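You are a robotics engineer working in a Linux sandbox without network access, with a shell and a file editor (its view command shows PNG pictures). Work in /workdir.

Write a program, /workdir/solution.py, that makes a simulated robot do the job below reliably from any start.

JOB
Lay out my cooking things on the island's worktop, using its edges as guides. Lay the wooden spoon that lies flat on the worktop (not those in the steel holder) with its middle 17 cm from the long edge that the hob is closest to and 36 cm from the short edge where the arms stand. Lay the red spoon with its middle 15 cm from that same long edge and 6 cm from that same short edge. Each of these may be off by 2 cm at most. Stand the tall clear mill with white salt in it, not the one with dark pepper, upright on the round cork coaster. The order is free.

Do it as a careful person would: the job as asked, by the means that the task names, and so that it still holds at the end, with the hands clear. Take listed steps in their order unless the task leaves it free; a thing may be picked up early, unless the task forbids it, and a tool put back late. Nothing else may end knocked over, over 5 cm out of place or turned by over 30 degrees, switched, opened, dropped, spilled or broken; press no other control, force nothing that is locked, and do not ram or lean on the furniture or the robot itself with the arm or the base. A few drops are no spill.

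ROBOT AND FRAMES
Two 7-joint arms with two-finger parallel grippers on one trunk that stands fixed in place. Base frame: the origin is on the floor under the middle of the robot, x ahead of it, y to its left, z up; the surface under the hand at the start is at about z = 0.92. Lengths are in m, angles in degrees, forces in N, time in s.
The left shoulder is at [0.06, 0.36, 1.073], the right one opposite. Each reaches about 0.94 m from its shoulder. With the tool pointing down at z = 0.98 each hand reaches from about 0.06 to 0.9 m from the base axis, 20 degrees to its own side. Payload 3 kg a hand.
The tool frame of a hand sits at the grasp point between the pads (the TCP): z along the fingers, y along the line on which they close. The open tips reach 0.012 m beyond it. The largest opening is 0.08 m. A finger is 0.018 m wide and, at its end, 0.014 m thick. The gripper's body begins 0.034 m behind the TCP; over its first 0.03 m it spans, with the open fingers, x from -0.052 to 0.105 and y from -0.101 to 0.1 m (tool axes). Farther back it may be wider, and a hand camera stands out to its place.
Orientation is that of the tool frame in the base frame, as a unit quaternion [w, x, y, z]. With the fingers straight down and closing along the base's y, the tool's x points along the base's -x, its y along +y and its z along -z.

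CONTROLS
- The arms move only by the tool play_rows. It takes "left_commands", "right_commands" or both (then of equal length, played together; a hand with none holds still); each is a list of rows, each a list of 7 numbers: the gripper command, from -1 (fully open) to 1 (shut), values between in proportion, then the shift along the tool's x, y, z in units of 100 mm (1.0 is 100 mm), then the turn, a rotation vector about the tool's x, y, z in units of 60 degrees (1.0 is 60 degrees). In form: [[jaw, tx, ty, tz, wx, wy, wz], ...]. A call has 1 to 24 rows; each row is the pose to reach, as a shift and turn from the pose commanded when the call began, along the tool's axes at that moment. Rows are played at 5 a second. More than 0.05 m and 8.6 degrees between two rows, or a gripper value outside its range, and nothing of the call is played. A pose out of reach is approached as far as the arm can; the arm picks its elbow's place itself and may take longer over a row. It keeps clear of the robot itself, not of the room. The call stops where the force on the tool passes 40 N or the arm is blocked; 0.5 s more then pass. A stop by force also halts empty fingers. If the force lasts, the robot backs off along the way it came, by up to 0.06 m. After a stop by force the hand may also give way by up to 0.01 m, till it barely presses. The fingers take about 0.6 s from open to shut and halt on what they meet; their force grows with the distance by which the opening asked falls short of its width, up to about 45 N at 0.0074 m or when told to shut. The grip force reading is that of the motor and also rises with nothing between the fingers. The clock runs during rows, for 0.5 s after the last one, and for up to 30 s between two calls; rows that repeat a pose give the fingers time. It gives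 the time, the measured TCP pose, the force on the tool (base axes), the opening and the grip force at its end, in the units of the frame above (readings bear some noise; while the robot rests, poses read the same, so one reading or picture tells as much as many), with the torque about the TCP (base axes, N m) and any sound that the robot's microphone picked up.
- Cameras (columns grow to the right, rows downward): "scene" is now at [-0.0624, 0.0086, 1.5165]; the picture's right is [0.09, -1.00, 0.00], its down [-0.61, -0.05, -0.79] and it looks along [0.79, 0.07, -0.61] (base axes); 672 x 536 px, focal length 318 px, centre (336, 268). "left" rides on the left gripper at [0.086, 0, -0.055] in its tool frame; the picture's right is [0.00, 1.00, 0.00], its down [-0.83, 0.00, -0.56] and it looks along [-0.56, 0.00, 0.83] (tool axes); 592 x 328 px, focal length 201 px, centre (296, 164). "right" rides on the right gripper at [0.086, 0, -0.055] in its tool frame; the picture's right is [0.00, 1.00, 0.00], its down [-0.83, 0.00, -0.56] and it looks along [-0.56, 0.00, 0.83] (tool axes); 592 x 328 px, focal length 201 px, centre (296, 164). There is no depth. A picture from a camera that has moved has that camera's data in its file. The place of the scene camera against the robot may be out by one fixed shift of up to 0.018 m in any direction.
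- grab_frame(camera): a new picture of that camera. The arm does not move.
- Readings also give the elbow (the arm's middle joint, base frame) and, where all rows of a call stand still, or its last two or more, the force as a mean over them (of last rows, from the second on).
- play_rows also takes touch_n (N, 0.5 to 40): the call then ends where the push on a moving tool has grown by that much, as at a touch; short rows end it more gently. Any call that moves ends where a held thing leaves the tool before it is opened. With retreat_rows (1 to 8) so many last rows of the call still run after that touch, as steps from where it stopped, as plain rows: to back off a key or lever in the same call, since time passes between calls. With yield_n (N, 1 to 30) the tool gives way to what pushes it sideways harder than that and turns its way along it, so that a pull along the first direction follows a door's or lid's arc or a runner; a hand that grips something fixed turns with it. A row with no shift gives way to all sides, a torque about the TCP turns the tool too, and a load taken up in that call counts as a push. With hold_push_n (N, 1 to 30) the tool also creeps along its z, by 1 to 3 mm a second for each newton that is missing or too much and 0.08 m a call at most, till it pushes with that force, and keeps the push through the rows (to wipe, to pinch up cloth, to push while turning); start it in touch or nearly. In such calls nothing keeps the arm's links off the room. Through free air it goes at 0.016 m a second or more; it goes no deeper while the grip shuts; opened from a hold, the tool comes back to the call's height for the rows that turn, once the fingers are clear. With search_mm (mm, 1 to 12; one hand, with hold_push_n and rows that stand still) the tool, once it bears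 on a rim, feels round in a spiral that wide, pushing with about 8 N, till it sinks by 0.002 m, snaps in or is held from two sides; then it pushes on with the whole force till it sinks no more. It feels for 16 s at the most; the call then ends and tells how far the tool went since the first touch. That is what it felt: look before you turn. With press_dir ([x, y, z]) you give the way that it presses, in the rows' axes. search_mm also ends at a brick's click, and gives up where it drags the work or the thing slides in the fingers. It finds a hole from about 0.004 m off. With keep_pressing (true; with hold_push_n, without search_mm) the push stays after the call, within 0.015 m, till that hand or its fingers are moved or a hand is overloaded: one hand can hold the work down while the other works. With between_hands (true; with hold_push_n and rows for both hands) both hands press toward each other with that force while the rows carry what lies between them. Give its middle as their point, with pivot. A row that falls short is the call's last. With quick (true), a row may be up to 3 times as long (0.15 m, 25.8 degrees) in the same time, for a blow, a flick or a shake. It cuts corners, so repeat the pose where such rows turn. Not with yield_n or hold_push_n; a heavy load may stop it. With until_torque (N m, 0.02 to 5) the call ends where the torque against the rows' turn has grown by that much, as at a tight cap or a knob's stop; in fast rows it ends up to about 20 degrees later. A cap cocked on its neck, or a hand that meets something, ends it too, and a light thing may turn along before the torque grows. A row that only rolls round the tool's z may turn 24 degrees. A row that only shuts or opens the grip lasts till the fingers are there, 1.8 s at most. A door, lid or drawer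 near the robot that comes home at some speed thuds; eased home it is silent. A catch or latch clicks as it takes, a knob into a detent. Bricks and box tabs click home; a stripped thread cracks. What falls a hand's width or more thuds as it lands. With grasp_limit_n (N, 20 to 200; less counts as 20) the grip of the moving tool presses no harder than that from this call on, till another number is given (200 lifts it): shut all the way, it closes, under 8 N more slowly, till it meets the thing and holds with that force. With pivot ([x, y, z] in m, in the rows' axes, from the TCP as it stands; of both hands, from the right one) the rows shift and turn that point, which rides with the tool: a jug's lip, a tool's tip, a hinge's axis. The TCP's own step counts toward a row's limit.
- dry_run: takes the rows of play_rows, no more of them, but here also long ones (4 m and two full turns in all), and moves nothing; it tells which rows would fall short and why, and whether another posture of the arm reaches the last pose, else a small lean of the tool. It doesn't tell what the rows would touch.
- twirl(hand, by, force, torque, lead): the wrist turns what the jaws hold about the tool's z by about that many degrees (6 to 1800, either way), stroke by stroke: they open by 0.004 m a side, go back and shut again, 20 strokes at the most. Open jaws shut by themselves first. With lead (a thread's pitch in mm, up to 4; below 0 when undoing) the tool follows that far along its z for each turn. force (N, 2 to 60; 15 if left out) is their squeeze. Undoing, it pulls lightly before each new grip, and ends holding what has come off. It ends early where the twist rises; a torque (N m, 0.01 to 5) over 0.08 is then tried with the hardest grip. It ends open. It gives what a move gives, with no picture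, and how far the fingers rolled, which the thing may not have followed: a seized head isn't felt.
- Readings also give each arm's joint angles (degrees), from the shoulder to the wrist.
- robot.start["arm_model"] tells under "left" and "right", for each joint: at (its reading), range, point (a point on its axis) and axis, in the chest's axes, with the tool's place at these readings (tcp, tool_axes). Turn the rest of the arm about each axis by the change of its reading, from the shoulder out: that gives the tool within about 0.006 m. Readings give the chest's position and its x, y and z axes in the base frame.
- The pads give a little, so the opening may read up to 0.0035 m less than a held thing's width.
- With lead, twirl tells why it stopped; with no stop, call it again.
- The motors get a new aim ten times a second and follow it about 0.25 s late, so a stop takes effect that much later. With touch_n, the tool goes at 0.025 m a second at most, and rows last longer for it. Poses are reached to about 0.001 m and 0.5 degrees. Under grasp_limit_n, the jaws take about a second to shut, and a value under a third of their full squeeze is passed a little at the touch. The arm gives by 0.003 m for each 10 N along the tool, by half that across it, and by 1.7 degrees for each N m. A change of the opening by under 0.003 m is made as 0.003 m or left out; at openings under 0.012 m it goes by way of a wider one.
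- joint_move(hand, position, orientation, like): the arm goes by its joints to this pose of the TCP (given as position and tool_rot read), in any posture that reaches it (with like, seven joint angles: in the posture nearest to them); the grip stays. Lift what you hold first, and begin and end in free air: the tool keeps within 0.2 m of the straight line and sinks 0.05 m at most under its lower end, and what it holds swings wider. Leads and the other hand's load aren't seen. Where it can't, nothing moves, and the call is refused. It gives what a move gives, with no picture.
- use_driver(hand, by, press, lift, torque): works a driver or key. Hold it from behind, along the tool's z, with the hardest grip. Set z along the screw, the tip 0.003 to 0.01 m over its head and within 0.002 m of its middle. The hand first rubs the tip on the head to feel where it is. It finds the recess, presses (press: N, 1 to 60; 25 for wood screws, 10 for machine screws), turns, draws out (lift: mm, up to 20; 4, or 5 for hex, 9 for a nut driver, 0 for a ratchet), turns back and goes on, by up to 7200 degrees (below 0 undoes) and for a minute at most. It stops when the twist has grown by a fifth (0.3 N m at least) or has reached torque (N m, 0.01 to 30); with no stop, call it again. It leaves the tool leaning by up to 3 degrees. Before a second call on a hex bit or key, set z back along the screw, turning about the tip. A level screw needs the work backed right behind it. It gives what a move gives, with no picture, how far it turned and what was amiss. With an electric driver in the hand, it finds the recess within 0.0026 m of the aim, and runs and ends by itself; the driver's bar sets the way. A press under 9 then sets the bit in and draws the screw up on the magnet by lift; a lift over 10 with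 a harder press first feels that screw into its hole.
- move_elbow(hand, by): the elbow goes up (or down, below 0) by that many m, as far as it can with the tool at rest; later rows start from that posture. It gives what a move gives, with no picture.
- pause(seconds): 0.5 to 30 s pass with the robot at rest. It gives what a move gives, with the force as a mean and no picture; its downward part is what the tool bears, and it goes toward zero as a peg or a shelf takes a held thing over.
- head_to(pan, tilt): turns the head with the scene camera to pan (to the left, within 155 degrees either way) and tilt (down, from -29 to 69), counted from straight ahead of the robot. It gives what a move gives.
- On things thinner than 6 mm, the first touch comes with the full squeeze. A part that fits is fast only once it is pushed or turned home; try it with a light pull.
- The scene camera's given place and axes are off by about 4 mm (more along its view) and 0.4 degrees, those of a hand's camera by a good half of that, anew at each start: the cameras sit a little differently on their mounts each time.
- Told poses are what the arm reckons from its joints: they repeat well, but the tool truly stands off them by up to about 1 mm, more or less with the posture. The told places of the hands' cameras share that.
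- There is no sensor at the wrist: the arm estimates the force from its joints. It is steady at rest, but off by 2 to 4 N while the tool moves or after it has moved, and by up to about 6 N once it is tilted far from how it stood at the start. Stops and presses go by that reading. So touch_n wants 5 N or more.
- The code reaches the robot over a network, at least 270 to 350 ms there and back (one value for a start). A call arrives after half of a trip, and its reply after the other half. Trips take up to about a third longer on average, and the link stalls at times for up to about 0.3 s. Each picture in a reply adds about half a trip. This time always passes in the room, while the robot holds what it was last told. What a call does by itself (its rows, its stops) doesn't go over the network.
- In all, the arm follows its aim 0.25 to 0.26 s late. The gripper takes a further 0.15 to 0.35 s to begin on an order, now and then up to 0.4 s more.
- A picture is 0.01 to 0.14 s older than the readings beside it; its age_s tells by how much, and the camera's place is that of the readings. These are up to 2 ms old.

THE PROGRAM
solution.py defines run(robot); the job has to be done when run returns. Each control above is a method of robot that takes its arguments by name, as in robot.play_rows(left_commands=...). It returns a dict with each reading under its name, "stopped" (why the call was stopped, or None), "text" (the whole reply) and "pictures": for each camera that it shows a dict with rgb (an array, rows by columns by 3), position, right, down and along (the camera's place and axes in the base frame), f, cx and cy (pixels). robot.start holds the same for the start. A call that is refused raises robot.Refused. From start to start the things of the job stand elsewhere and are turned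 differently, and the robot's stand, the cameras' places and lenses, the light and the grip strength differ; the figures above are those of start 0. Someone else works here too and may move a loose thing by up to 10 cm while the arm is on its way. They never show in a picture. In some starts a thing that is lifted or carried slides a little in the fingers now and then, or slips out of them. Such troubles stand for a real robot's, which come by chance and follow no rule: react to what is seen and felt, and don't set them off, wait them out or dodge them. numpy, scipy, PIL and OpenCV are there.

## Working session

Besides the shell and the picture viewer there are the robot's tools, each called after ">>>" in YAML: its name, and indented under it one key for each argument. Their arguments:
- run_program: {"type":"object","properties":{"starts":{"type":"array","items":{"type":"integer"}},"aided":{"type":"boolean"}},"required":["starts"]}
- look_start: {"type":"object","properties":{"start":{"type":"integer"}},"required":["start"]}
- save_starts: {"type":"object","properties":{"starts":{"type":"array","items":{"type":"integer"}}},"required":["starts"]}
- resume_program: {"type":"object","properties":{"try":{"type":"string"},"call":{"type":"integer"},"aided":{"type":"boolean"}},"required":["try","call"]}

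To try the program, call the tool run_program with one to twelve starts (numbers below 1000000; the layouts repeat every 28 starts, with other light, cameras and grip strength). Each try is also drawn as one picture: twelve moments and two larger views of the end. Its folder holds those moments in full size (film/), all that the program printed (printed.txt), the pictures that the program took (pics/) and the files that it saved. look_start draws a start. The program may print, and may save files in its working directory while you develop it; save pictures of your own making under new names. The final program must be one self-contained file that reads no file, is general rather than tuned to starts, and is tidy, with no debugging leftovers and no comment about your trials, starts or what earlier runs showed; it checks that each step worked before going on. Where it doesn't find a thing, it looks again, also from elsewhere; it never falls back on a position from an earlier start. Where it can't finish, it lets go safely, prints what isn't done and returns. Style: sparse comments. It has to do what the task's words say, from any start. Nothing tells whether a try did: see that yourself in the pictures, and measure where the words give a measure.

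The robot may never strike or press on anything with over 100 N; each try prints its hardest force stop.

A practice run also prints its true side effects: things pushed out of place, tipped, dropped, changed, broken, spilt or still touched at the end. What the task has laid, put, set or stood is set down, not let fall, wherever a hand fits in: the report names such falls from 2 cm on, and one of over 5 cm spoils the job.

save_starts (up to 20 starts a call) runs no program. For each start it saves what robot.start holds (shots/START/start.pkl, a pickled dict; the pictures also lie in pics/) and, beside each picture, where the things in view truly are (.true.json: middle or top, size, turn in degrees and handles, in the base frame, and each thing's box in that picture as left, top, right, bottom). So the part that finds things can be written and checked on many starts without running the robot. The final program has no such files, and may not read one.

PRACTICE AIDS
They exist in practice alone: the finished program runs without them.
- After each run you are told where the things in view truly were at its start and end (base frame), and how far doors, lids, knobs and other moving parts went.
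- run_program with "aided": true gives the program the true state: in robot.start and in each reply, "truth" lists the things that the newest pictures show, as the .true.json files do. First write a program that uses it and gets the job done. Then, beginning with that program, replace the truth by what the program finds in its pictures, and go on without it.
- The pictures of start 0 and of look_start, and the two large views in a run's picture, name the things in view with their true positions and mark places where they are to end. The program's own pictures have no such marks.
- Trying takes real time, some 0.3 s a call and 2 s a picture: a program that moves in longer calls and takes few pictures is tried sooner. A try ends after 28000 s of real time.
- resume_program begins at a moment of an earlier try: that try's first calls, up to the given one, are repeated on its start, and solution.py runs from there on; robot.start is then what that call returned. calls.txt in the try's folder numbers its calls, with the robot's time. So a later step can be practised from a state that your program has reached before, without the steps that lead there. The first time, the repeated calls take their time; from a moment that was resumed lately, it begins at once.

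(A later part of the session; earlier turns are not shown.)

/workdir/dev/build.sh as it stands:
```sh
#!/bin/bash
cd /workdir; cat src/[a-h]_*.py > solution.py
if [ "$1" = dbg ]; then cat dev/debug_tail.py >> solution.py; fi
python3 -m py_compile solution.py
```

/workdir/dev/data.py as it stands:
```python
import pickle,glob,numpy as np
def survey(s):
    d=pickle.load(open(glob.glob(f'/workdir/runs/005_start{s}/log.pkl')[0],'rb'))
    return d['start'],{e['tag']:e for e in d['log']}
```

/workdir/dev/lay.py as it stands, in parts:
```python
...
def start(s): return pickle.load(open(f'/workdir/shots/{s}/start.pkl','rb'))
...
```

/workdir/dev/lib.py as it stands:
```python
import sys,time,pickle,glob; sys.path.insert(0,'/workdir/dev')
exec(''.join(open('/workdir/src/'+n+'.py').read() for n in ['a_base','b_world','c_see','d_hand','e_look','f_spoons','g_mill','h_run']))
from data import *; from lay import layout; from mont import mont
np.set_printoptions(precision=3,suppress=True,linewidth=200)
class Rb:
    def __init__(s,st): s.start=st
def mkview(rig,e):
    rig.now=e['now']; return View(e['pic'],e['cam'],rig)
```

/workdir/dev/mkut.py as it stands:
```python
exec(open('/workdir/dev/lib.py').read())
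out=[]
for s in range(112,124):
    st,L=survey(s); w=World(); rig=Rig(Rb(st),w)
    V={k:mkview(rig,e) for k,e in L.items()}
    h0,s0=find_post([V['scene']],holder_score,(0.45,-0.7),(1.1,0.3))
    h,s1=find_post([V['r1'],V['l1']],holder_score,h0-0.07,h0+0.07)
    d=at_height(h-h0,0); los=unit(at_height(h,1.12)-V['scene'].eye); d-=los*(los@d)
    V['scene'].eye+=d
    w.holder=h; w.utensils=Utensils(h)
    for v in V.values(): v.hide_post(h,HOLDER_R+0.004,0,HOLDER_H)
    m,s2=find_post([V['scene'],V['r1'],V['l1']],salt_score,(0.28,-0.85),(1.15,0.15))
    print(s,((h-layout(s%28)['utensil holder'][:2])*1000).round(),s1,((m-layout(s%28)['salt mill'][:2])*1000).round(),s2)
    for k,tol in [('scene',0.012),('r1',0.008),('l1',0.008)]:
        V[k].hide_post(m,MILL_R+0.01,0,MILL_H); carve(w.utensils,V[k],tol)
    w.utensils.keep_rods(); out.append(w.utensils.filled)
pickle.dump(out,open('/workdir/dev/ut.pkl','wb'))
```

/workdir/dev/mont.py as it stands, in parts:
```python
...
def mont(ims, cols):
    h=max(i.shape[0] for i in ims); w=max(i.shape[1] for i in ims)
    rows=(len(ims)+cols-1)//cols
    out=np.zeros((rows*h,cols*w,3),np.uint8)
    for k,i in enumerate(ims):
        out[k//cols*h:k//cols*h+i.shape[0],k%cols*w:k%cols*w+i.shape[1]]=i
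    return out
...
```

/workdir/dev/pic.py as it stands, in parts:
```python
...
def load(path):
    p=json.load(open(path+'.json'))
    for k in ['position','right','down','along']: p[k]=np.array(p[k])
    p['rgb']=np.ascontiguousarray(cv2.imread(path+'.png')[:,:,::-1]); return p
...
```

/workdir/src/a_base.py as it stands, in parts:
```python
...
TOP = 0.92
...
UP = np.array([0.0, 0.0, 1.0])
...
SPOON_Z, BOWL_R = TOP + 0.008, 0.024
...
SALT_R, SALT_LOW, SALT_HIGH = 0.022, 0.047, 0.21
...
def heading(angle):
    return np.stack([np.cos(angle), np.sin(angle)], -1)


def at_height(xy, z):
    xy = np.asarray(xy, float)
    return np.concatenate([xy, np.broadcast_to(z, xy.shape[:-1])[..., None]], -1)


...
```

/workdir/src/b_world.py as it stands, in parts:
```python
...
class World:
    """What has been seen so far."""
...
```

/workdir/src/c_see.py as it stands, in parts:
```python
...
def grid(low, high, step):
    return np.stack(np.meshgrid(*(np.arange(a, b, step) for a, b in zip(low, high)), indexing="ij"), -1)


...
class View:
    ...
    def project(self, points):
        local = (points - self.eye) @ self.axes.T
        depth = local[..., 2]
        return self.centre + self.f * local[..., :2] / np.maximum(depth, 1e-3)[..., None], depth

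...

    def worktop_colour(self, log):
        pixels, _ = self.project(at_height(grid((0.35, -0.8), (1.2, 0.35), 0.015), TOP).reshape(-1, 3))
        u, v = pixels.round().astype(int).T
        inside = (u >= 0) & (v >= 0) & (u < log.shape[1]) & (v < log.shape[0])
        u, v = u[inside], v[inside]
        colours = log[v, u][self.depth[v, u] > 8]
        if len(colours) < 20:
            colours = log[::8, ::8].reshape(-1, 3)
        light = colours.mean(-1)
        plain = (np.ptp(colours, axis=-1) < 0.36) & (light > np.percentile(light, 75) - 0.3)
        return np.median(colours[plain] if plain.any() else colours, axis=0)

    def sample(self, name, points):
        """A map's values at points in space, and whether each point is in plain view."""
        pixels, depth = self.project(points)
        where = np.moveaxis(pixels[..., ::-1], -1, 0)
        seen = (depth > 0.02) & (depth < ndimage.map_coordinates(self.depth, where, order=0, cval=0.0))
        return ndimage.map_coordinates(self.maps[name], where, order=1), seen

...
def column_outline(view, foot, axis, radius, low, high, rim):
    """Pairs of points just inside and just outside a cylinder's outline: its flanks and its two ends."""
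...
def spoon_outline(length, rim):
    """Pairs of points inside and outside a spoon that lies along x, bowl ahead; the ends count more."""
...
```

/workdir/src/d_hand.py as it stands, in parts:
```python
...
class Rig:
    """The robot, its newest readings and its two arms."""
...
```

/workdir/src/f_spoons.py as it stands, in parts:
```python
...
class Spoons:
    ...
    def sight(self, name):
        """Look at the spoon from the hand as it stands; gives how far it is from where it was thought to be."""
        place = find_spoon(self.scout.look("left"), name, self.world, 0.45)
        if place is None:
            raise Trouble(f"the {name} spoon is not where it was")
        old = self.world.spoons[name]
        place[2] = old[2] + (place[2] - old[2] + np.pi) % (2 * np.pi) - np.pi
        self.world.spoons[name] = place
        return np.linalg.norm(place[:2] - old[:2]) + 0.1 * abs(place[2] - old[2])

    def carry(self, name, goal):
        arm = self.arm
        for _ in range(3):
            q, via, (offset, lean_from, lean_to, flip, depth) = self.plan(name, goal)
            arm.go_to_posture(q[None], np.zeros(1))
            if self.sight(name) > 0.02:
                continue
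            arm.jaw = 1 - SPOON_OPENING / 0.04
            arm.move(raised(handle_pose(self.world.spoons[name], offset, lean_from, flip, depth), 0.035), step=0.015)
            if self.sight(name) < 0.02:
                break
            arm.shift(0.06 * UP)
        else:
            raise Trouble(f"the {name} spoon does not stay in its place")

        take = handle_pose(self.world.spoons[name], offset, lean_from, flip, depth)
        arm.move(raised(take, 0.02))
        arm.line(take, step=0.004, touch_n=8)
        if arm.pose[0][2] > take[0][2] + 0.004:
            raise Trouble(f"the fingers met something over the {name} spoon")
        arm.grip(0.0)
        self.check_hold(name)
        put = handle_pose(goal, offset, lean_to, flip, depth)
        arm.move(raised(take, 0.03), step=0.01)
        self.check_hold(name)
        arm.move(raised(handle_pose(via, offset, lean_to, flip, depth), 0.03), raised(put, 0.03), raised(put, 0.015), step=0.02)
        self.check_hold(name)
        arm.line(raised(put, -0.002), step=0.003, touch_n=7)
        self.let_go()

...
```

View /workdir/runs/006_start112/film.png

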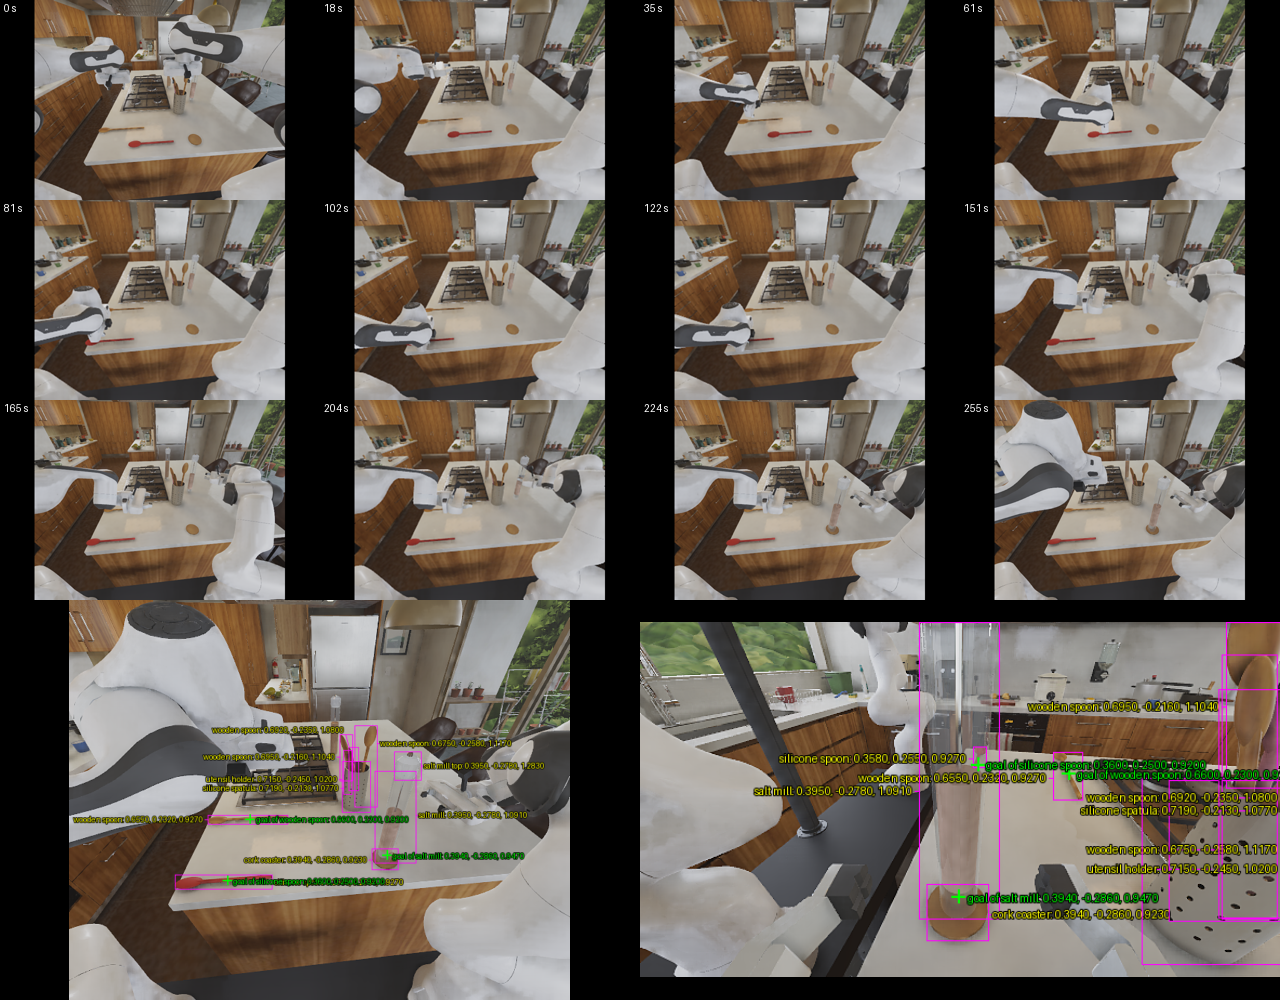

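```bash
cd /workdir; cat >> dev/lib.py <<'E'
def dbgview(run,n):
    st=pickle.load(open(f'/workdir/runs/{run}/start.pkl','rb')); e=pickle.load(open(f'/workdir/runs/{run}/v{n:03d}.pkl','rb'))
    rig=Rig(Rb(st),World()); return mkview(rig,e),e,rig
def tr(e,name):
    return [t for t in e['truth'] if t['name']==name and (name!='wooden spoon' or t['centre'][2]<1.02)][0]
def bgr(e): return e['pic']['rgb'][:,:,::-1].copy()
def gray(m): return cv2.cvtColor((np.clip(m,0,1)*255).astype(np.uint8),cv2.COLOR_GRAY2BGR)
def dots(im,v,P,c):
    for u in v.project(P.reshape(-1,3))[0]:
        if np.abs(u).max()<2000: cv2.circle(im,tuple(u.round().astype(int).tolist()),1,c,-1)
E
cat > dev/show.py <<'E'
exec(open('/workdir/dev/lib.py').read())
ims=[]
for n in (84,94,114):
    v,e,rig=dbgview('006_start112',n); im=bgr(e); c=tr(e,'salt mill')['centre']
    a,b=column_outline(v,np.array([c[0],c[1],TOP]),UP,SALT_R,SALT_LOW,SALT_HIGH,0.003); dots(im,v,a,(0,255,0)); dots(im,v,b,(255,0,0))
    ims+=[im,gray(v.maps['salt'])]
for n in (32,34):
    v,e,rig=dbgview('006_start112',n); im=bgr(e); c=tr(e,'silicone spoon')['centre']
    for p,col in zip(spoon_outline(0.3,0.003),[(0,255,0),(255,0,0)]): dots(im,v,at_height(np.c_[c[0]-p[:,1],c[1]+p[:,0]],SPOON_Z),col)
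    ims+=[im]
cv2.imwrite('view/a.png',mont(ims,2))
E
python3 dev/show.py; cut -c1-200 runs/006_start112/dbg.txt | tail -n +230 | head -22
```

```text
125 play_rows right t 213.7 [0.3948, -0.2831, 1.1556] w 0.0529 F [3.3, 1.5, -6.1] q [-26, -15, 1, 146, 67, 117, 44] 
126 play_rows right t 216.8 [0.3955, -0.2833, 1.1425] w 0.0529 F [1.3, 1.7, -4.3] q [-25, -14, 1, 146, 67, 116, 42] stopped in row 11 (right hand): the force on the tool changed by as much as was aske
127 play_rows right t 217.8 [0.3955, -0.2833, 1.1426] w 0.0529 F [1.4, 1.7, -4.3] q [-25, -14, 1, 146, 67, 116, 42] 
128 play_rows right t 219.8 [0.3955, -0.2833, 1.1426] w 0.0798 F [1.1, 1.8, 0.0] q [-25, -14, 1, 146, 67, 116, 42] 
129 play_rows right t 223.1 [0.4185, -0.4116, 1.143] w 0.0798 F [1.1, 2.1, -0.8] q [-31, 1, -7, 129, 55, 127, 39] 
130 pic left [('wooden s', [0.655, 0.232, 0.927], 6), ('silicone', [0.355, 0.26, 0.927], 6), ('salt mil', [0.395, -0.278, 1.091], 0), ('cork coa', [0.394, -0.286, 0.923], 0)]
131 pic scene [('wooden s', [0.655, 0.232, 0.927], 6), ('silicone', [0.355, 0.26, 0.927], 6), ('salt mil', [0.395, -0.278, 1.091], 0), ('cork coa', [0.394, -0.286, 0.923], 0)]
132 pic right [('wooden s', [0.655, 0.232, 0.927], 6), ('silicone', [0.355, 0.26, 0.927], 6), ('salt mil', [0.395, -0.278, 1.091], 0), ('cork coa', [0.394, -0.286, 0.923], 0)]
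  find_post [0.006] -> [[0.3944, -0.28], [0.8513, 0.9334, 0.8191]] 0.1s
  stands_on_coaster [] -> True 0.2s
133 joint_move left t 230.0 [0.3539, 0.101, 1.3084] w 0.0798 F [1.5, 1.8, -0.4] q [50, -41, 1, 129, -24, 72, -126] 
134 pic left [('wooden s', [0.655, 0.232, 0.927], 6), ('silicone', [0.355, 0.26, 0.927], 6), ('salt mil', [0.395, -0.278, 1.091], 0), ('cork coa', [0.394, -0.286, 0.923], 0)]
  find_edges [] -> [[0.297, 0.401], [[-0.0007, -1.0], [1.0, -0.0079]]] 0.1s
  find_coaster [] -> None 0.1s
  find_spoon ['wooden'] -> [0.6568, 0.2307, 1.5441] 0.1s
  find_spoon ['red'] -> [0.3558, 0.2614, 1.5629] 0.1s
  miss ['wooden'] -> 0.0012 0.0s
  miss ['red'] -> 0.0104 0.0s
  next_move [] -> ['red', [0.3558, 0.251, 1.5629]] 0.0s
  plan ['red'] -> [[0.3603, -0.7423, -0.1042, 2.8634, -0.0826, 1.0195, -1.2521], [0.3558, 0.2562, 1.5629], [0.02, -0.0, -0.0, 1.0, 0.0058]] 0.3s
135 joint_move left t 233.4 [0.3556, 0.2817, 1.0232] w 0.0798 F [1.7, -2.1, 2.2] q [21, -43, -7, 164, -5, 58, -71] 
136 pic left [('wooden s', [0.655, 0.232, 0.927], 6), ('silicone', [0.355, 0.26, 0.927], 6), ('salt mil', [0.395, -0.278, 1.091], 0), ('cork coa', [0.394, -0.286, 0.923], 0)]
```

View /workdir/view/a.png

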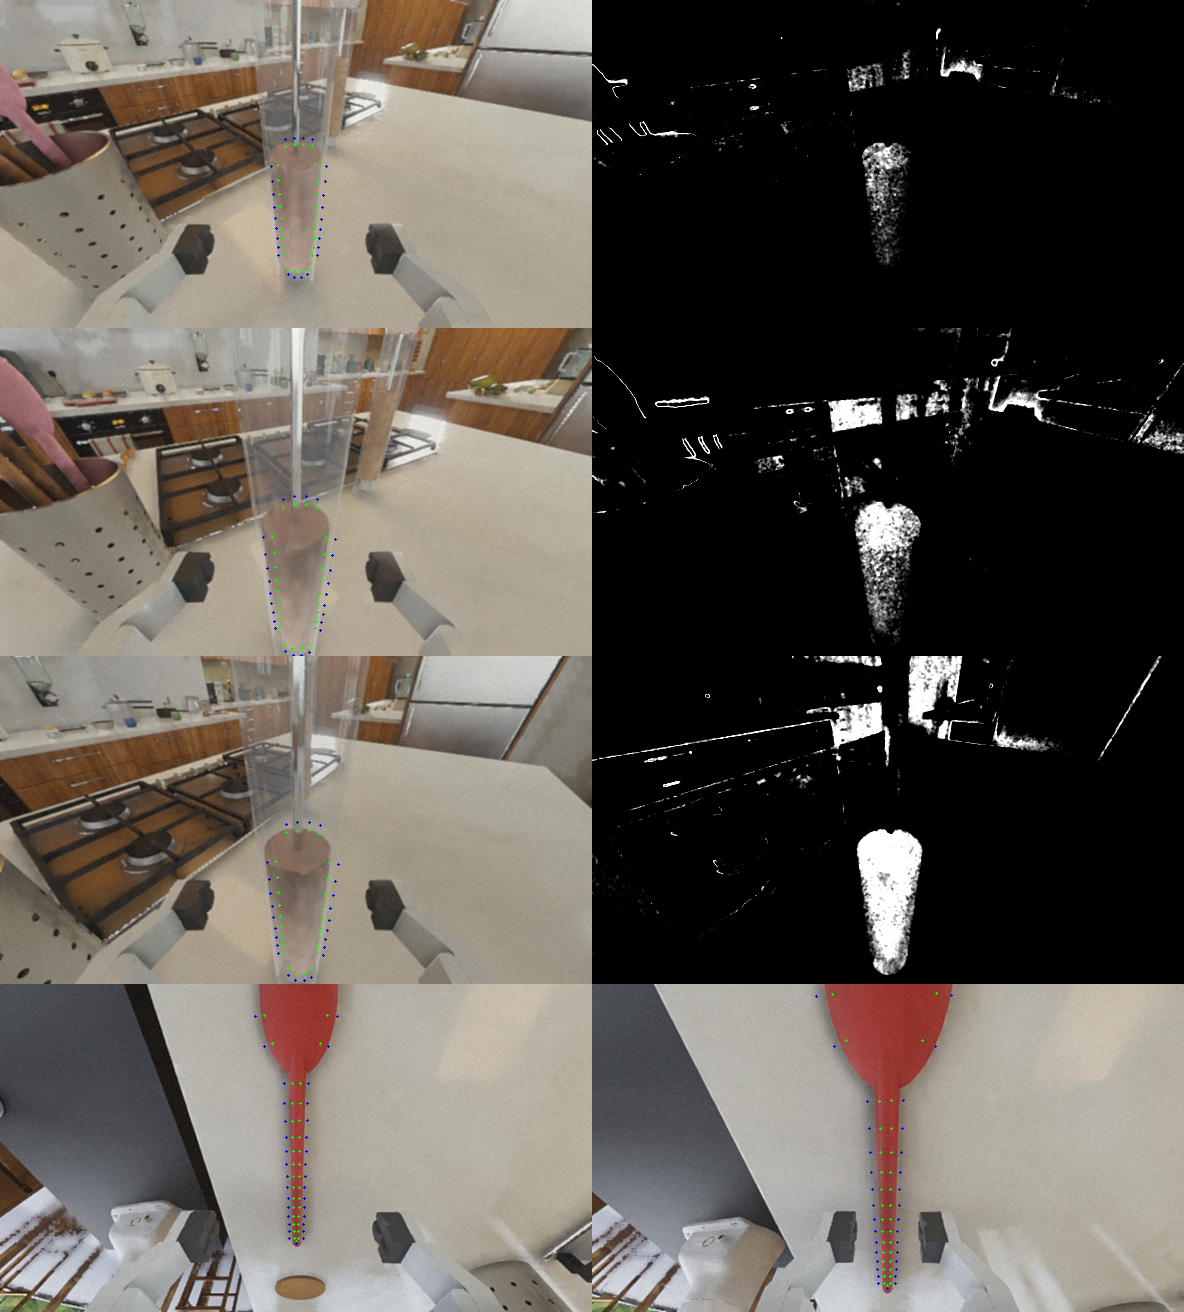

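```bash
cd /workdir; cat > dev/col2.py <<'E'
exec(open('/workdir/dev/lib.py').read())
import os
def stats(v,e,foot,low=SALT_LOW,high=SALT_HIGH):
    rgb=cv2.GaussianBlur(np.asarray(e['pic']['rgb'],np.float32),(0,0),0.7)+4; log=np.log(rgb); w=v.worktop_colour(log); log-=w
    v.maps['r']=log[...,0]-log[...,1]; v.maps['y']=log[...,1]-log[...,2]
    a,b=column_outline(v,foot,UP,SALT_R,low,high,0.006)
    o=[]
    for P in (a,b):
        r,s=v.sample('r',P); y,_=v.sample('y',P); l,_=v.sample('light',P)
        if s.sum()<5: return None
        o+=[np.median(r[s]),np.median(y[s]),np.median((r-0.9*y)[s]),np.median(l[s])]
    return np.array(o),np.array([w[0]-w[1],w[1]-w[2],w.mean()])
if __name__=='__main__':
  for f in sorted(glob.glob('/workdir/runs/006_start112/v*.pkl')):
    n=int(f[-7:-4]); v,e,rig=dbgview('006_start112',n)
    try: c=tr(e,'salt mill')['centre']
    except: continue
    if e['cam']=='left' and 12<n<120: continue
    o=stats(v,e,np.array([c[0],c[1],c[2]-0.165])); p=stats(v,e,np.array([1.22,-0.22,TOP]))
    if o: print(n,e['cam'][0],o[0].round(2),o[1].round(2),'pepper',p and p[0][:4].round(2))
E
python3 dev/col2.py
```

```text
4 s [ 0.03 -0.    0.04 -0.03  0.01  0.01  0.02 -0.04] [0.03 0.06 5.13] pepper [ 0.15  0.12  0.03 -0.38]
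6 r [ 0.07 -0.    0.08 -0.12  0.   -0.02  0.01 -0.02] [0.06 0.11 5.08] pepper [ 0.04  0.01  0.03 -0.19]
8 l [ 0.1   0.04  0.07 -0.25 -0.01 -0.03  0.01 -0.01] [0.03 0.06 5.1 ] pepper [ 0.16  0.13  0.01 -0.35]
11 l [ 0.19  0.06  0.07 -0.42  0.09  0.06  0.02 -0.34] [0.03 0.07 5.14] pepper [ 0.13  0.1   0.03 -0.35]
12 s [ 0.03  0.01  0.03 -0.02  0.01  0.01  0.01 -0.04] [0.03 0.05 5.13] pepper [ 0.16  0.12  0.03 -0.37]
82 r [ 0.09 -0.    0.09 -0.15  0.01 -0.02  0.02  0.01] [0.05 0.11 5.13] pepper [ 0.11  0.09  0.03 -0.25]
84 r [ 0.04  0.01  0.03  0.02 -0.03 -0.   -0.04  0.19] [0.09 0.09 4.93] pepper [ 0.02  0.04 -0.02  0.01]
86 s [ 0.03  0.    0.03 -0.03  0.01  0.01  0.01 -0.03] [0.03 0.05 5.13] pepper [ 0.16  0.12  0.05 -0.38]
88 r [ 0.08 -0.01  0.08 -0.1   0.01 -0.01  0.01 -0.01] [0.05 0.11 5.08] pepper [ 0.06  0.04  0.02 -0.2 ]
90 r [ 0.08 -0.01  0.09 -0.13  0.01 -0.01  0.01  0.01] [0.05 0.11 5.07] pepper [ 0.12  0.12  0.02 -0.28]
92 r [ 0.06 -0.    0.07 -0.11 -0.01 -0.01 -0.01  0.06] [0.06 0.1  5.02] pepper [ 0.11  0.12  0.   -0.22]
94 r [ 0.05 -0.    0.05  0.07 -0.03 -0.02 -0.01  0.29] [0.07 0.1  4.85] pepper [ 0.09  0.11 -0.   -0.02]
96 s [ 0.02  0.    0.03 -0.03  0.01  0.01  0.01 -0.02] [0.03 0.05 5.12] pepper [ 0.16  0.11  0.03 -0.4 ]
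98 r [ 0.08 -0.01  0.08 -0.11  0.01 -0.01  0.02 -0.01] [0.05 0.11 5.04] pepper [ 0.06  0.03  0.03 -0.19]
100 r [ 0.08 -0.01  0.09 -0.15  0.01 -0.01  0.02  0.  ] [0.05 0.11 5.06] pepper [ 0.11  0.11  0.03 -0.27]
102 r [ 0.07  0.01  0.06 -0.07 -0.01 -0.   -0.02  0.11] [0.06 0.09 4.93] pepper [ 0.11  0.12  0.   -0.18]
104 r [ 0.05  0.    0.05  0.04 -0.02 -0.02 -0.01  0.3 ] [0.07 0.1  4.86] pepper [ 0.1   0.11  0.01 -0.03]
106 s [ 0.02  0.    0.02 -0.03  0.01  0.01  0.01 -0.03] [0.03 0.05 5.13] pepper [ 0.16  0.12  0.04 -0.39]
108 r [ 0.08 -0.01  0.08 -0.11  0.01 -0.01  0.02 -0.02] [0.05 0.11 5.13] pepper [ 0.05  0.04  0.02 -0.2 ]
110 r [ 0.09  0.    0.09 -0.14  0.01 -0.01  0.01  0.03] [0.05 0.1  5.08] pepper [ 0.03 -0.03  0.04 -0.26]
112 r [ 0.08 -0.    0.09 -0.18  0.   -0.01  0.    0.04] [0.05 0.1  5.05] pepper [-0.01 -0.05  0.03 -0.08]
114 r [ 0.07 -0.01  0.08 -0.15 -0.   -0.01  0.    0.05] [0.05 0.1  5.01] pepper [-0.01 -0.05  0.03 -0.08]
122 l [ 0.13  0.06  0.07 -0.3  -0.01 -0.02  0.01 -0.08] [0.02 0.05 5.09] pepper None
123 l [ 0.13  0.07  0.07 -0.3  -0.01 -0.02  0.01 -0.08] [0.02 0.05 5.14] pepper None
124 s [ 0.1   0.03  0.07 -0.24  0.07  0.01  0.03 -0.2 ] [0.04 0.05 5.13] pepper [ 0.16  0.12  0.04 -0.38]
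130 l [ 0.13  0.07  0.07 -0.29 -0.01 -0.02  0.   -0.05] [0.02 0.05 5.15] pepper None
131 s [ 0.06 -0.    0.06 -0.14 -0.01 -0.01  0.01 -0.1 ] [0.03 0.05 5.13] pepper [ 0.16  0.13  0.03 -0.36]
132 r [ 0.08 -0.01  0.09 -0.21 -0.01 -0.04  0.03 -0.02] [0.05 0.12 5.07] pepper None
134 l [ 0.1   0.04  0.06 -0.23 -0.03 -0.03  0.   -0.07] [0.04 0.07 5.08] pepper None
150 l [ 0.1   0.04  0.06 -0.25 -0.03 -0.03  0.   -0.07] [0.04 0.06 5.11] pepper None
```

```bash
cd /workdir; python3 - <<'E'
s=open('src/c_see.py').read()
old=s[s.index("    def worktop_colour"):s.index("        light = colours.mean(-1)")]
new='''    def worktop_colour(self, log):
        pixels = grid((2, 2), log.shape[1::-1], 5).reshape(-1, 2)
        rays = np.c_[(pixels - self.centre) / self.f, np.ones(len(pixels))] @ self.axes
        x, y, _ = (self.eye + rays * (TOP - self.eye[2]) / np.minimum(rays[:, 2:], -1e-3)).T
        u, v = pixels.T
        on_top = (0.35 < x) & (x < 1.2) & (-0.8 < y) & (y < 0.35) & (self.depth[v, u] > 8)
        colours = log[v, u][on_top] if on_top.sum() > 20 else log[v, u]
'''
s=s.replace(old,new)
open('src/c_see.py','w').write(s)
s=open('src/f_spoons.py').read()
old=s[s.index("        old = self.world.spoons[name]"):s.index("    def carry(")]
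new='''        old = self.world.spoons[name]
        change = place - old
        change[2] = (change[2] + np.pi) % (2 * np.pi) - np.pi
        along = heading(old[2]) * (change[:2] @ heading(old[2]))
        if np.linalg.norm(along) < 0.025:  # from so near, the ends are seen badly
            change[:2] -= along
        self.world.spoons[name] = old + change
        return np.linalg.norm(change[:2]) + 0.1 * abs(change[2])

'''
s=s.replace(old,new)
open('src/f_spoons.py','w').write(s)
E
python3 dev/col2.py | grep ' r '; python3 dev/mkut.py; dev/build.sh dbg
```

```text
6 r [ 0.09  0.01  0.08 -0.11  0.02 -0.01  0.01 -0.01] [0.05 0.1  5.07] pepper [ 0.05  0.02  0.03 -0.17]
82 r [ 0.09  0.    0.08 -0.15  0.01 -0.02  0.02  0.  ] [0.05 0.1  5.14] pepper [ 0.11  0.1   0.03 -0.26]
84 r [ 0.08 -0.01  0.08 -0.15  0.   -0.02  0.01  0.02] [0.05 0.1  5.1 ] pepper [ 0.05  0.02  0.03 -0.16]
88 r [ 0.09  0.    0.08 -0.09  0.02  0.    0.01 -0.  ] [0.04 0.1  5.07] pepper [ 0.06  0.05  0.02 -0.19]
90 r [ 0.09 -0.    0.09 -0.14  0.01 -0.01  0.01 -0.  ] [0.05 0.1  5.08] pepper [ 0.12  0.13  0.02 -0.29]
92 r [ 0.07 -0.01  0.08 -0.16  0.   -0.02  0.01  0.01] [0.05 0.11 5.08] pepper [ 0.12  0.11  0.02 -0.27]
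94 r [ 0.07 -0.02  0.07 -0.17 -0.01 -0.04  0.01  0.05] [0.06 0.11 5.09] pepper [ 0.11  0.1   0.02 -0.26]
98 r [ 0.09  0.    0.08 -0.1   0.02 -0.    0.02 -0.  ] [0.04 0.1  5.03] pepper [ 0.06  0.04  0.03 -0.18]
100 r [ 0.08  0.    0.09 -0.16  0.01 -0.01  0.01 -0.  ] [0.05 0.1  5.07] pepper [ 0.11  0.12  0.03 -0.28]
102 r [ 0.08 -0.01  0.08 -0.17  0.   -0.02  0.01  0.01] [0.05 0.11 5.02] pepper [ 0.12  0.11  0.02 -0.28]
104 r [ 0.06 -0.01  0.07 -0.21 -0.01 -0.03  0.01  0.05] [0.06 0.11 5.11] pepper [ 0.11  0.1   0.02 -0.27]
108 r [ 0.09  0.    0.08 -0.1   0.02 -0.    0.02 -0.01] [0.04 0.1  5.11] pepper [ 0.06  0.05  0.02 -0.19]
110 r [ 0.09  0.    0.09 -0.14  0.01 -0.    0.01  0.03] [0.05 0.1  5.08] pepper [ 0.04 -0.02  0.04 -0.26]
112 r [ 0.08 -0.    0.09 -0.18  0.   -0.    0.    0.04] [0.05 0.1  5.05] pepper [-0.01 -0.05  0.03 -0.08]
114 r [ 0.07 -0.01  0.08 -0.17  0.   -0.02  0.01  0.03] [0.05 0.1  5.02] pepper [-0.01 -0.05  0.03 -0.1 ]
132 r [ 0.08 -0.02  0.09 -0.15 -0.02 -0.05  0.03  0.05] [0.06 0.13 5.  ] pepper None
112 [0. 1.] [0.804 0.792] [0. 4.] [0.906 0.977 0.659]
113 [-0. -1.] [0.803 0.811] [-2.  2.] [0.5   0.972 0.717]
114 [ 2. -1.] [0.801 0.734] [1. 2.] [0.814 0.863 0.621]
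115 [-3. -5.] [0.84  0.869] [-3. -1.] [0.426 0.914 0.817]
116 [-1. -3.] [0.822 0.766] [ 0. -2.] [0.773 0.906 0.913]
117 [ 1. -2.] [0.757 0.782] [ 2. -2.] [0.516 0.659 0.837]
118 [  1. -11.] [0.827 0.729] [-2. -5.] [0.714 0.881 0.51 ]
119 [ 1. -4.] [0.771 0.825] [ 1. -1.] [0.754 0.821 0.652]
120 [3. 3.] [0.874 0.614] [2. 4.] [0.399 0.68  0.744]
121 [ 0. -5.] [0.802 0.807] [-0.  2.] [0.324 0.943 0.722]
122 [-1. -4.] [0.404 0.825] [ 1. -4.] [ 0.85   0.794 -0.036]
123 [ 1. -3.] [0.84  0.865] [ 0. -1.] [0.381 0.769 0.798]
```

>>> run_program:
  starts: [145,148,149,151,152,159,147,163]
  aided: true

```text
start 145: the program ran to its end; ended at 147 s after 74 calls; force stops 0; side effects: none; picture: runs/007_start145/film.png
truly, at the start (base frame, m): wooden spoon middle [0.405, 0.06, 0.927], turned 90.0 degrees; island far end top [0.5, 0.03, 0.92], turned 90.0 degrees; silicone spoon middle [0.599, 0.02, 0.927], turned 90.0 degrees; salt mill middle [0.865, -0.225, 1.085], turned 39.0 degrees; cork coaster middle [0.525, -0.228, 0.923], turned 143.0 degrees; wooden spoon middle [0.675, -0.258, 1.117], turned -153.0 degrees; wooden spoon middle [0.695, -0.216, 1.104], turned 129.0 degrees; wooden spoon middle [0.692, -0.235, 1.08], turned 131.0 degrees; silicone spatula middle [0.719, -0.213, 1.077], turned 121.0 degrees; utensil holder middle [0.715, -0.245, 1.02], turned 90.0 degrees
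truly, at the end (base frame, m): wooden spoon middle [0.656, 0.227, 0.927], turned 90.0 degrees; island far end top [0.5, 0.03, 0.92], turned 90.0 degrees; silicone spoon middle [0.355, 0.25, 0.927], turned 90.0 degrees; salt mill middle [0.529, -0.233, 1.091], turned 10.0 degrees; cork coaster middle [0.525, -0.228, 0.923], turned 143.0 degrees; salt mill top middle [0.529, -0.233, 1.283], turned to -0.0 degrees (shut 0.0, open 360.0); wooden spoon middle [0.675, -0.258, 1.117], turned -153.0 degrees; wooden spoon middle [0.695, -0.216, 1.104], turned 129.0 degrees; wooden spoon middle [0.692, -0.235, 1.08], turned 131.0 degrees; silicone spatula middle [0.719, -0.213, 1.077], turned 121.0 degrees; utensil holder middle [0.715, -0.245, 1.02], turned 90.0 degrees
truly, parts that move: salt mill top turns from 0 (shut) to 360 (open) degrees: -0 at the start, -0.1 to -0 on the way, -0 at the end; pepper mill top turns from 0 (shut) to 360 (open) degrees: 0 at the start, 0 to 0 on the way, 0 at the end
Done.

start 148: the program ran to its end; ended at 365 s after 227 calls; force stops 0; side effects: none; picture: runs/007_start148/film.png
truly, at the start (base frame, m): wooden spoon middle [0.59, -0.011, 0.927], turned 90.0 degrees; island far end top [0.55, 0.03, 0.92], turned 90.0 degrees; silicone spoon middle [0.369, -0.044, 0.927], turned 90.0 degrees; salt mill middle [0.935, -0.29, 1.085], turned -129.0 degrees; cork coaster middle [0.498, -0.278, 0.923], turned 105.0 degrees; wooden spoon middle [0.725, -0.258, 1.117], turned -153.0 degrees; wooden spoon middle [0.745, -0.216, 1.104], turned 129.0 degrees; wooden spoon middle [0.742, -0.235, 1.08], turned 131.0 degrees; silicone spatula middle [0.769, -0.213, 1.077], turned 121.0 degrees; utensil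 holder middle [0.765, -0.245, 1.02], turned 90.0 degrees; salt mill top middle [0.935, -0.29, 1.277], turned to -0.0 degrees (shut 0.0, open 360.0)
truly, at the end (base frame, m): wooden spoon middle [0.711, 0.231, 0.927], turned 89.0 degrees; island far end top [0.55, 0.03, 0.92], turned 90.0 degrees; silicone spoon middle [0.406, 0.251, 0.927], turned 89.0 degrees; salt mill middle [0.935, -0.29, 1.085], turned -129.0 degrees; cork coaster middle [0.498, -0.278, 0.923], turned 105.0 degrees; wooden spoon middle [0.725, -0.258, 1.117], turned -153.0 degrees; salt mill top middle [0.935, -0.29, 1.277], turned to -0.0 degrees (shut 0.0, open 360.0); wooden spoon middle [0.742, -0.235, 1.08], turned 131.0 degrees; wooden spoon middle [0.745, -0.216, 1.104], turned 129.0 degrees
truly, parts that move: salt mill top turns from 0 (shut) to 360 (open) degrees: -0 at the start, -0 to -0 on the way, -0 at the end; pepper mill top turns from 0 (shut) to 360 (open) degrees: 0 at the start, 0 to 0 on the way, 0 at the end
Trying again: the salt mill does not stay in its place
Trying again: the salt mill does not stay in its place
Trying again: the salt mill does not stay in its place
Trying again: the salt mill does not stay in its place
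Not done: the salt mill

start 149: the program ran to its end; ended at 143 s after 74 calls; force stops 0; side effects: none; picture: runs/007_start149/film.png
truly, at the start (base frame, m): wooden spoon middle [0.683, 0.21, 0.927], turned 90.0 degrees; island far end top [0.55, 0.08, 0.92], turned 90.0 degrees; silicone spoon middle [0.535, 0.053, 0.927], turned 90.0 degrees; salt mill middle [0.916, -0.232, 1.085], turned -158.0 degrees; cork coaster middle [0.549, -0.243, 0.923], turned 32.0 degrees; wooden spoon middle [0.725, -0.208, 1.117], turned -153.0 degrees; wooden spoon middle [0.745, -0.166, 1.104], turned 129.0 degrees; wooden spoon middle [0.742, -0.185, 1.08], turned 131.0 degrees; silicone spatula middle [0.769, -0.163, 1.077], turned 121.0 degrees; utensil holder middle [0.765, -0.195, 1.02], turned 90.0 degrees
truly, at the end (base frame, m): wooden spoon middle [0.708, 0.28, 0.927], turned 90.0 degrees; island far end top [0.55, 0.08, 0.92], turned 90.0 degrees; silicone spoon middle [0.405, 0.303, 0.927], turned 90.0 degrees; salt mill middle [0.548, -0.239, 1.091], turned -132.0 degrees; cork coaster middle [0.549, -0.243, 0.923], turned 32.0 degrees; salt mill top middle [0.548, -0.239, 1.283], turned to 0.4 degrees (shut 0.0, open 360.0); wooden spoon middle [0.725, -0.208, 1.117], turned -153.0 degrees; wooden spoon middle [0.742, -0.185, 1.08], turned 131.0 degrees; wooden spoon middle [0.745, -0.166, 1.104], turned 129.0 degrees; silicone spatula middle [0.769, -0.163, 1.077], turned 121.0 degrees; utensil holder middle [0.765, -0.195, 1.02], turned 90.0 degrees
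truly, parts that move: salt mill top turns from 0 (shut) to 360 (open) degrees: -0 at the start, -0 to 0.4 on the way, 0.4 at the end; pepper mill top turns from 0 (shut) to 360 (open) degrees: 0 at the start, 0 to 0 on the way, 0 at the end
Done.

start 151: the program ran to its end; ended at 182 s after 92 calls; force stops 0; side effects: none; picture: runs/007_start151/film.png
truly, at the start (base frame, m): wooden spoon middle [0.404, 0.088, 0.927], turned 90.0 degrees; island far end top [0.5, 0.03, 0.92], turned 90.0 degrees; silicone spoon middle [0.643, 0.076, 0.927], turned 90.0 degrees; salt mill middle [0.972, -0.242, 1.085], turned -160.0 degrees; cork coaster middle [0.505, -0.224, 0.923], turned -150.0 degrees; wooden spoon middle [0.675, -0.258, 1.117], turned -153.0 degrees; wooden spoon middle [0.695, -0.216, 1.104], turned 129.0 degrees; wooden spoon middle [0.692, -0.235, 1.08], turned 131.0 degrees; silicone spatula middle [0.719, -0.213, 1.077], turned 121.0 degrees; utensil holder middle [0.715, -0.245, 1.02], turned 90.0 degrees; salt mill top middle [0.972, -0.242, 1.277], turned to -0.0 degrees (shut 0.0, open 360.0)
truly, at the end (base frame, m): wooden spoon middle [0.658, 0.232, 0.927], turned 89.0 degrees; island far end top [0.5, 0.03, 0.92], turned 90.0 degrees; silicone spoon middle [0.355, 0.25, 0.927], turned 90.0 degrees; salt mill middle [0.506, -0.219, 1.091], turned -121.0 degrees; cork coaster middle [0.505, -0.224, 0.923], turned -150.0 degrees; wooden spoon middle [0.675, -0.258, 1.117], turned -153.0 degrees; wooden spoon middle [0.692, -0.235, 1.08], turned 131.0 degrees; salt mill top middle [0.506, -0.219, 1.283], turned to -0.0 degrees (shut 0.0, open 360.0); wooden spoon middle [0.695, -0.216, 1.104], turned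 129.0 degrees; silicone spatula middle [0.719, -0.213, 1.077], turned 121.0 degrees; utensil holder middle [0.715, -0.245, 1.02], turned 90.0 degrees
truly, parts that move: salt mill top turns from 0 (shut) to 360 (open) degrees: -0 at the start, -0 to -0 on the way, -0 at the end; pepper mill top turns from 0 (shut) to 360 (open) degrees: 0 at the start, 0 to 0 on the way, 0 at the end
Done.

start 152: the program ran to its end; ended at 177 s after 92 calls; force stops 0; side effects: none; picture: runs/007_start152/film.png
truly, at the start (base frame, m): wooden spoon middle [0.43, 0.13, 0.927], turned 90.0 degrees; island far end top [0.55, 0.03, 0.92], turned 90.0 degrees; silicone spoon middle [0.679, 0.049, 0.927], turned 90.0 degrees; salt mill middle [0.927, -0.216, 1.085], turned -75.0 degrees; cork coaster middle [0.48, -0.285, 0.923], turned -50.0 degrees; wooden spoon middle [0.745, -0.216, 1.104], turned 129.0 degrees; wooden spoon middle [0.725, -0.258, 1.117], turned -153.0 degrees; wooden spoon middle [0.742, -0.235, 1.08], turned 131.0 degrees; silicone spatula middle [0.769, -0.213, 1.077], turned 121.0 degrees; utensil holder middle [0.765, -0.245, 1.02], turned 90.0 degrees
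truly, at the end (base frame, m): wooden spoon middle [0.706, 0.229, 0.927], turned 90.0 degrees; island far end top [0.55, 0.03, 0.92], turned 90.0 degrees; silicone spoon middle [0.407, 0.25, 0.927], turned 90.0 degrees; salt mill middle [0.485, -0.281, 1.091], turned -53.0 degrees; cork coaster middle [0.48, -0.285, 0.923], turned -50.0 degrees; salt mill top middle [0.485, -0.281, 1.283], turned to 0.1 degrees (shut 0.0, open 360.0); wooden spoon middle [0.725, -0.258, 1.117], turned -153.0 degrees; wooden spoon middle [0.745, -0.216, 1.104], turned 129.0 degrees; wooden spoon middle [0.742, -0.235, 1.08], turned 131.0 degrees; silicone spatula middle [0.769, -0.213, 1.077], turned 121.0 degrees; utensil holder middle [0.765, -0.245, 1.02], turned 90.0 degrees
truly, parts that move: salt mill top turns from 0 (shut) to 360 (open) degrees: -0 at the start, -0 to 0.1 on the way, 0.1 at the end; pepper mill top turns from 0 (shut) to 360 (open) degrees: 0 at the start, 0 to 0 on the way, 0 at the end
Done.

start 159: the program ran to its end; ended at 152 s after 76 calls; force stops 0; side effects: none; picture: runs/007_start159/film.png
truly, at the start (base frame, m): wooden spoon middle [0.334, 0.28, 0.927], turned 90.0 degrees; island far end top [0.5, 0.08, 0.92], turned 90.0 degrees; silicone spoon middle [0.326, -0.056, 0.927], turned 90.0 degrees; salt mill middle [0.9, -0.171, 1.085], turned -68.0 degrees; cork coaster middle [0.432, -0.249, 0.923], turned -1.0 degrees; wooden spoon middle [0.675, -0.208, 1.117], turned -153.0 degrees; wooden spoon middle [0.695, -0.166, 1.104], turned 129.0 degrees; wooden spoon middle [0.692, -0.185, 1.08], turned 131.0 degrees; silicone spatula middle [0.719, -0.163, 1.077], turned 121.0 degrees; utensil holder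 middle [0.715, -0.195, 1.02], turned 90.0 degrees
truly, at the end (base frame, m): wooden spoon middle [0.659, 0.279, 0.927], turned 89.0 degrees; island far end top [0.5, 0.08, 0.92], turned 90.0 degrees; silicone spoon middle [0.359, 0.304, 0.927], turned 90.0 degrees; salt mill middle [0.431, -0.243, 1.091], turned -22.0 degrees; cork coaster middle [0.432, -0.249, 0.923], turned -1.0 degrees; salt mill top middle [0.431, -0.243, 1.283], turned to 0.2 degrees (shut 0.0, open 360.0); wooden spoon middle [0.675, -0.208, 1.117], turned -153.0 degrees; wooden spoon middle [0.695, -0.166, 1.104], turned 129.0 degrees; wooden spoon middle [0.692, -0.185, 1.08], turned 131.0 degrees; silicone spatula middle [0.719, -0.163, 1.077], turned 121.0 degrees; utensil holder middle [0.715, -0.195, 1.02], turned 90.0 degrees
truly, parts that move: salt mill top turns from 0 (shut) to 360 (open) degrees: -0 at the start, -0 to 0.2 on the way, 0.2 at the end; pepper mill top turns from 0 (shut) to 360 (open) degrees: 0 at the start, 0 to 0 on the way, 0 at the end
Done.

start 147: the program ran to its end; ended at 179 s after 96 calls; force stops 0; side effects: none; picture: runs/007_start147/film.png
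truly, at the start (base frame, m): wooden spoon middle [0.511, 0.034, 0.927], turned 90.0 degrees; island far end top [0.5, 0.13, 0.92], turned 90.0 degrees; silicone spoon middle [0.647, 0.132, 0.927], turned 90.0 degrees; salt mill middle [0.998, -0.313, 1.085], turned -111.0 degrees; cork coaster middle [0.375, -0.195, 0.923], turned -124.0 degrees; wooden spoon middle [0.675, -0.158, 1.117], turned -153.0 degrees; wooden spoon middle [0.695, -0.116, 1.104], turned 129.0 degrees; wooden spoon middle [0.692, -0.135, 1.08], turned 131.0 degrees; silicone spatula middle [0.719, -0.113, 1.077], turned 121.0 degrees; utensil holder middle [0.715, -0.145, 1.02], turned 90.0 degrees; right front burner cap middle [0.892, 0.267, 0.949], turned -180.0 degrees
truly, at the end (base frame, m): wooden spoon middle [0.652, 0.338, 0.927], turned 90.0 degrees; island far end top [0.5, 0.13, 0.92], turned 90.0 degrees; silicone spoon middle [0.352, 0.357, 0.927], turned 90.0 degrees; salt mill middle [0.372, -0.187, 1.091], turned -1.0 degrees; cork coaster middle [0.375, -0.195, 0.923], turned -124.0 degrees; salt mill top middle [0.372, -0.187, 1.283], turned to -0.1 degrees (shut 0.0, open 360.0); wooden spoon middle [0.675, -0.158, 1.117], turned -153.0 degrees; wooden spoon middle [0.692, -0.135, 1.08], turned 131.0 degrees; wooden spoon middle [0.695, -0.116, 1.104], turned 129.0 degrees; utensil holder middle [0.715, -0.145, 1.02], turned 90.0 degrees
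truly, parts that move: salt mill top turns from 0 (shut) to 360 (open) degrees: -0 at the start, -0.1 to -0 on the way, -0.1 at the end; pepper mill top turns from 0 (shut) to 360 (open) degrees: 0 at the start, 0 to 0 on the way, 0 at the end
Trying again: the wooden spoon does not stay in its place
Done.

start 163: the program ran to its end; ended at 152 s after 76 calls; force stops 0; side effects: none; picture: runs/007_start163/film.png
truly, at the start (base frame, m): wooden spoon middle [0.535, -0.06, 0.927], turned 90.0 degrees; island far end top [0.5, 0.03, 0.92], turned 90.0 degrees; silicone spoon middle [0.469, -0.032, 0.927], turned 90.0 degrees; salt mill middle [0.999, -0.373, 1.085], turned 162.0 degrees; cork coaster middle [0.374, -0.043, 0.923], turned -20.0 degrees; wooden spoon middle [0.675, -0.258, 1.117], turned -153.0 degrees; wooden spoon middle [0.695, -0.216, 1.104], turned 129.0 degrees; wooden spoon middle [0.692, -0.235, 1.08], turned 131.0 degrees; silicone spatula middle [0.719, -0.213, 1.077], turned 121.0 degrees; utensil holder middle [0.715, -0.245, 1.02], turned 90.0 degrees; right back burner cap middle [0.892, -0.058, 0.949], turned -180.0 degrees
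truly, at the end (base frame, m): wooden spoon middle [0.66, 0.223, 0.927], turned 90.0 degrees; island far end top [0.5, 0.03, 0.92], turned 90.0 degrees; silicone spoon middle [0.357, 0.247, 0.927], turned 90.0 degrees; salt mill middle [0.374, -0.042, 1.091], turned -108.0 degrees; cork coaster middle [0.374, -0.043, 0.923], turned -20.0 degrees; salt mill top middle [0.374, -0.042, 1.283], turned to -0.1 degrees (shut 0.0, open 360.0); wooden spoon middle [0.695, -0.216, 1.104], turned 129.0 degrees; wooden spoon middle [0.675, -0.258, 1.117], turned -153.0 degrees; wooden spoon middle [0.692, -0.235, 1.08], turned 131.0 degrees; silicone spatula middle [0.719, -0.213, 1.077], turned 121.0 degrees; utensil holder middle [0.715, -0.245, 1.02], turned 90.0 degrees
truly, parts that move: salt mill top turns from 0 (shut) to 360 (open) degrees: -0 at the start, -0.1 to -0 on the way, -0.1 at the end; pepper mill top turns from 0 (shut) to 360 (open) degrees: 0 at the start, 0 to 0 on the way, 0 at the end
Done.
```

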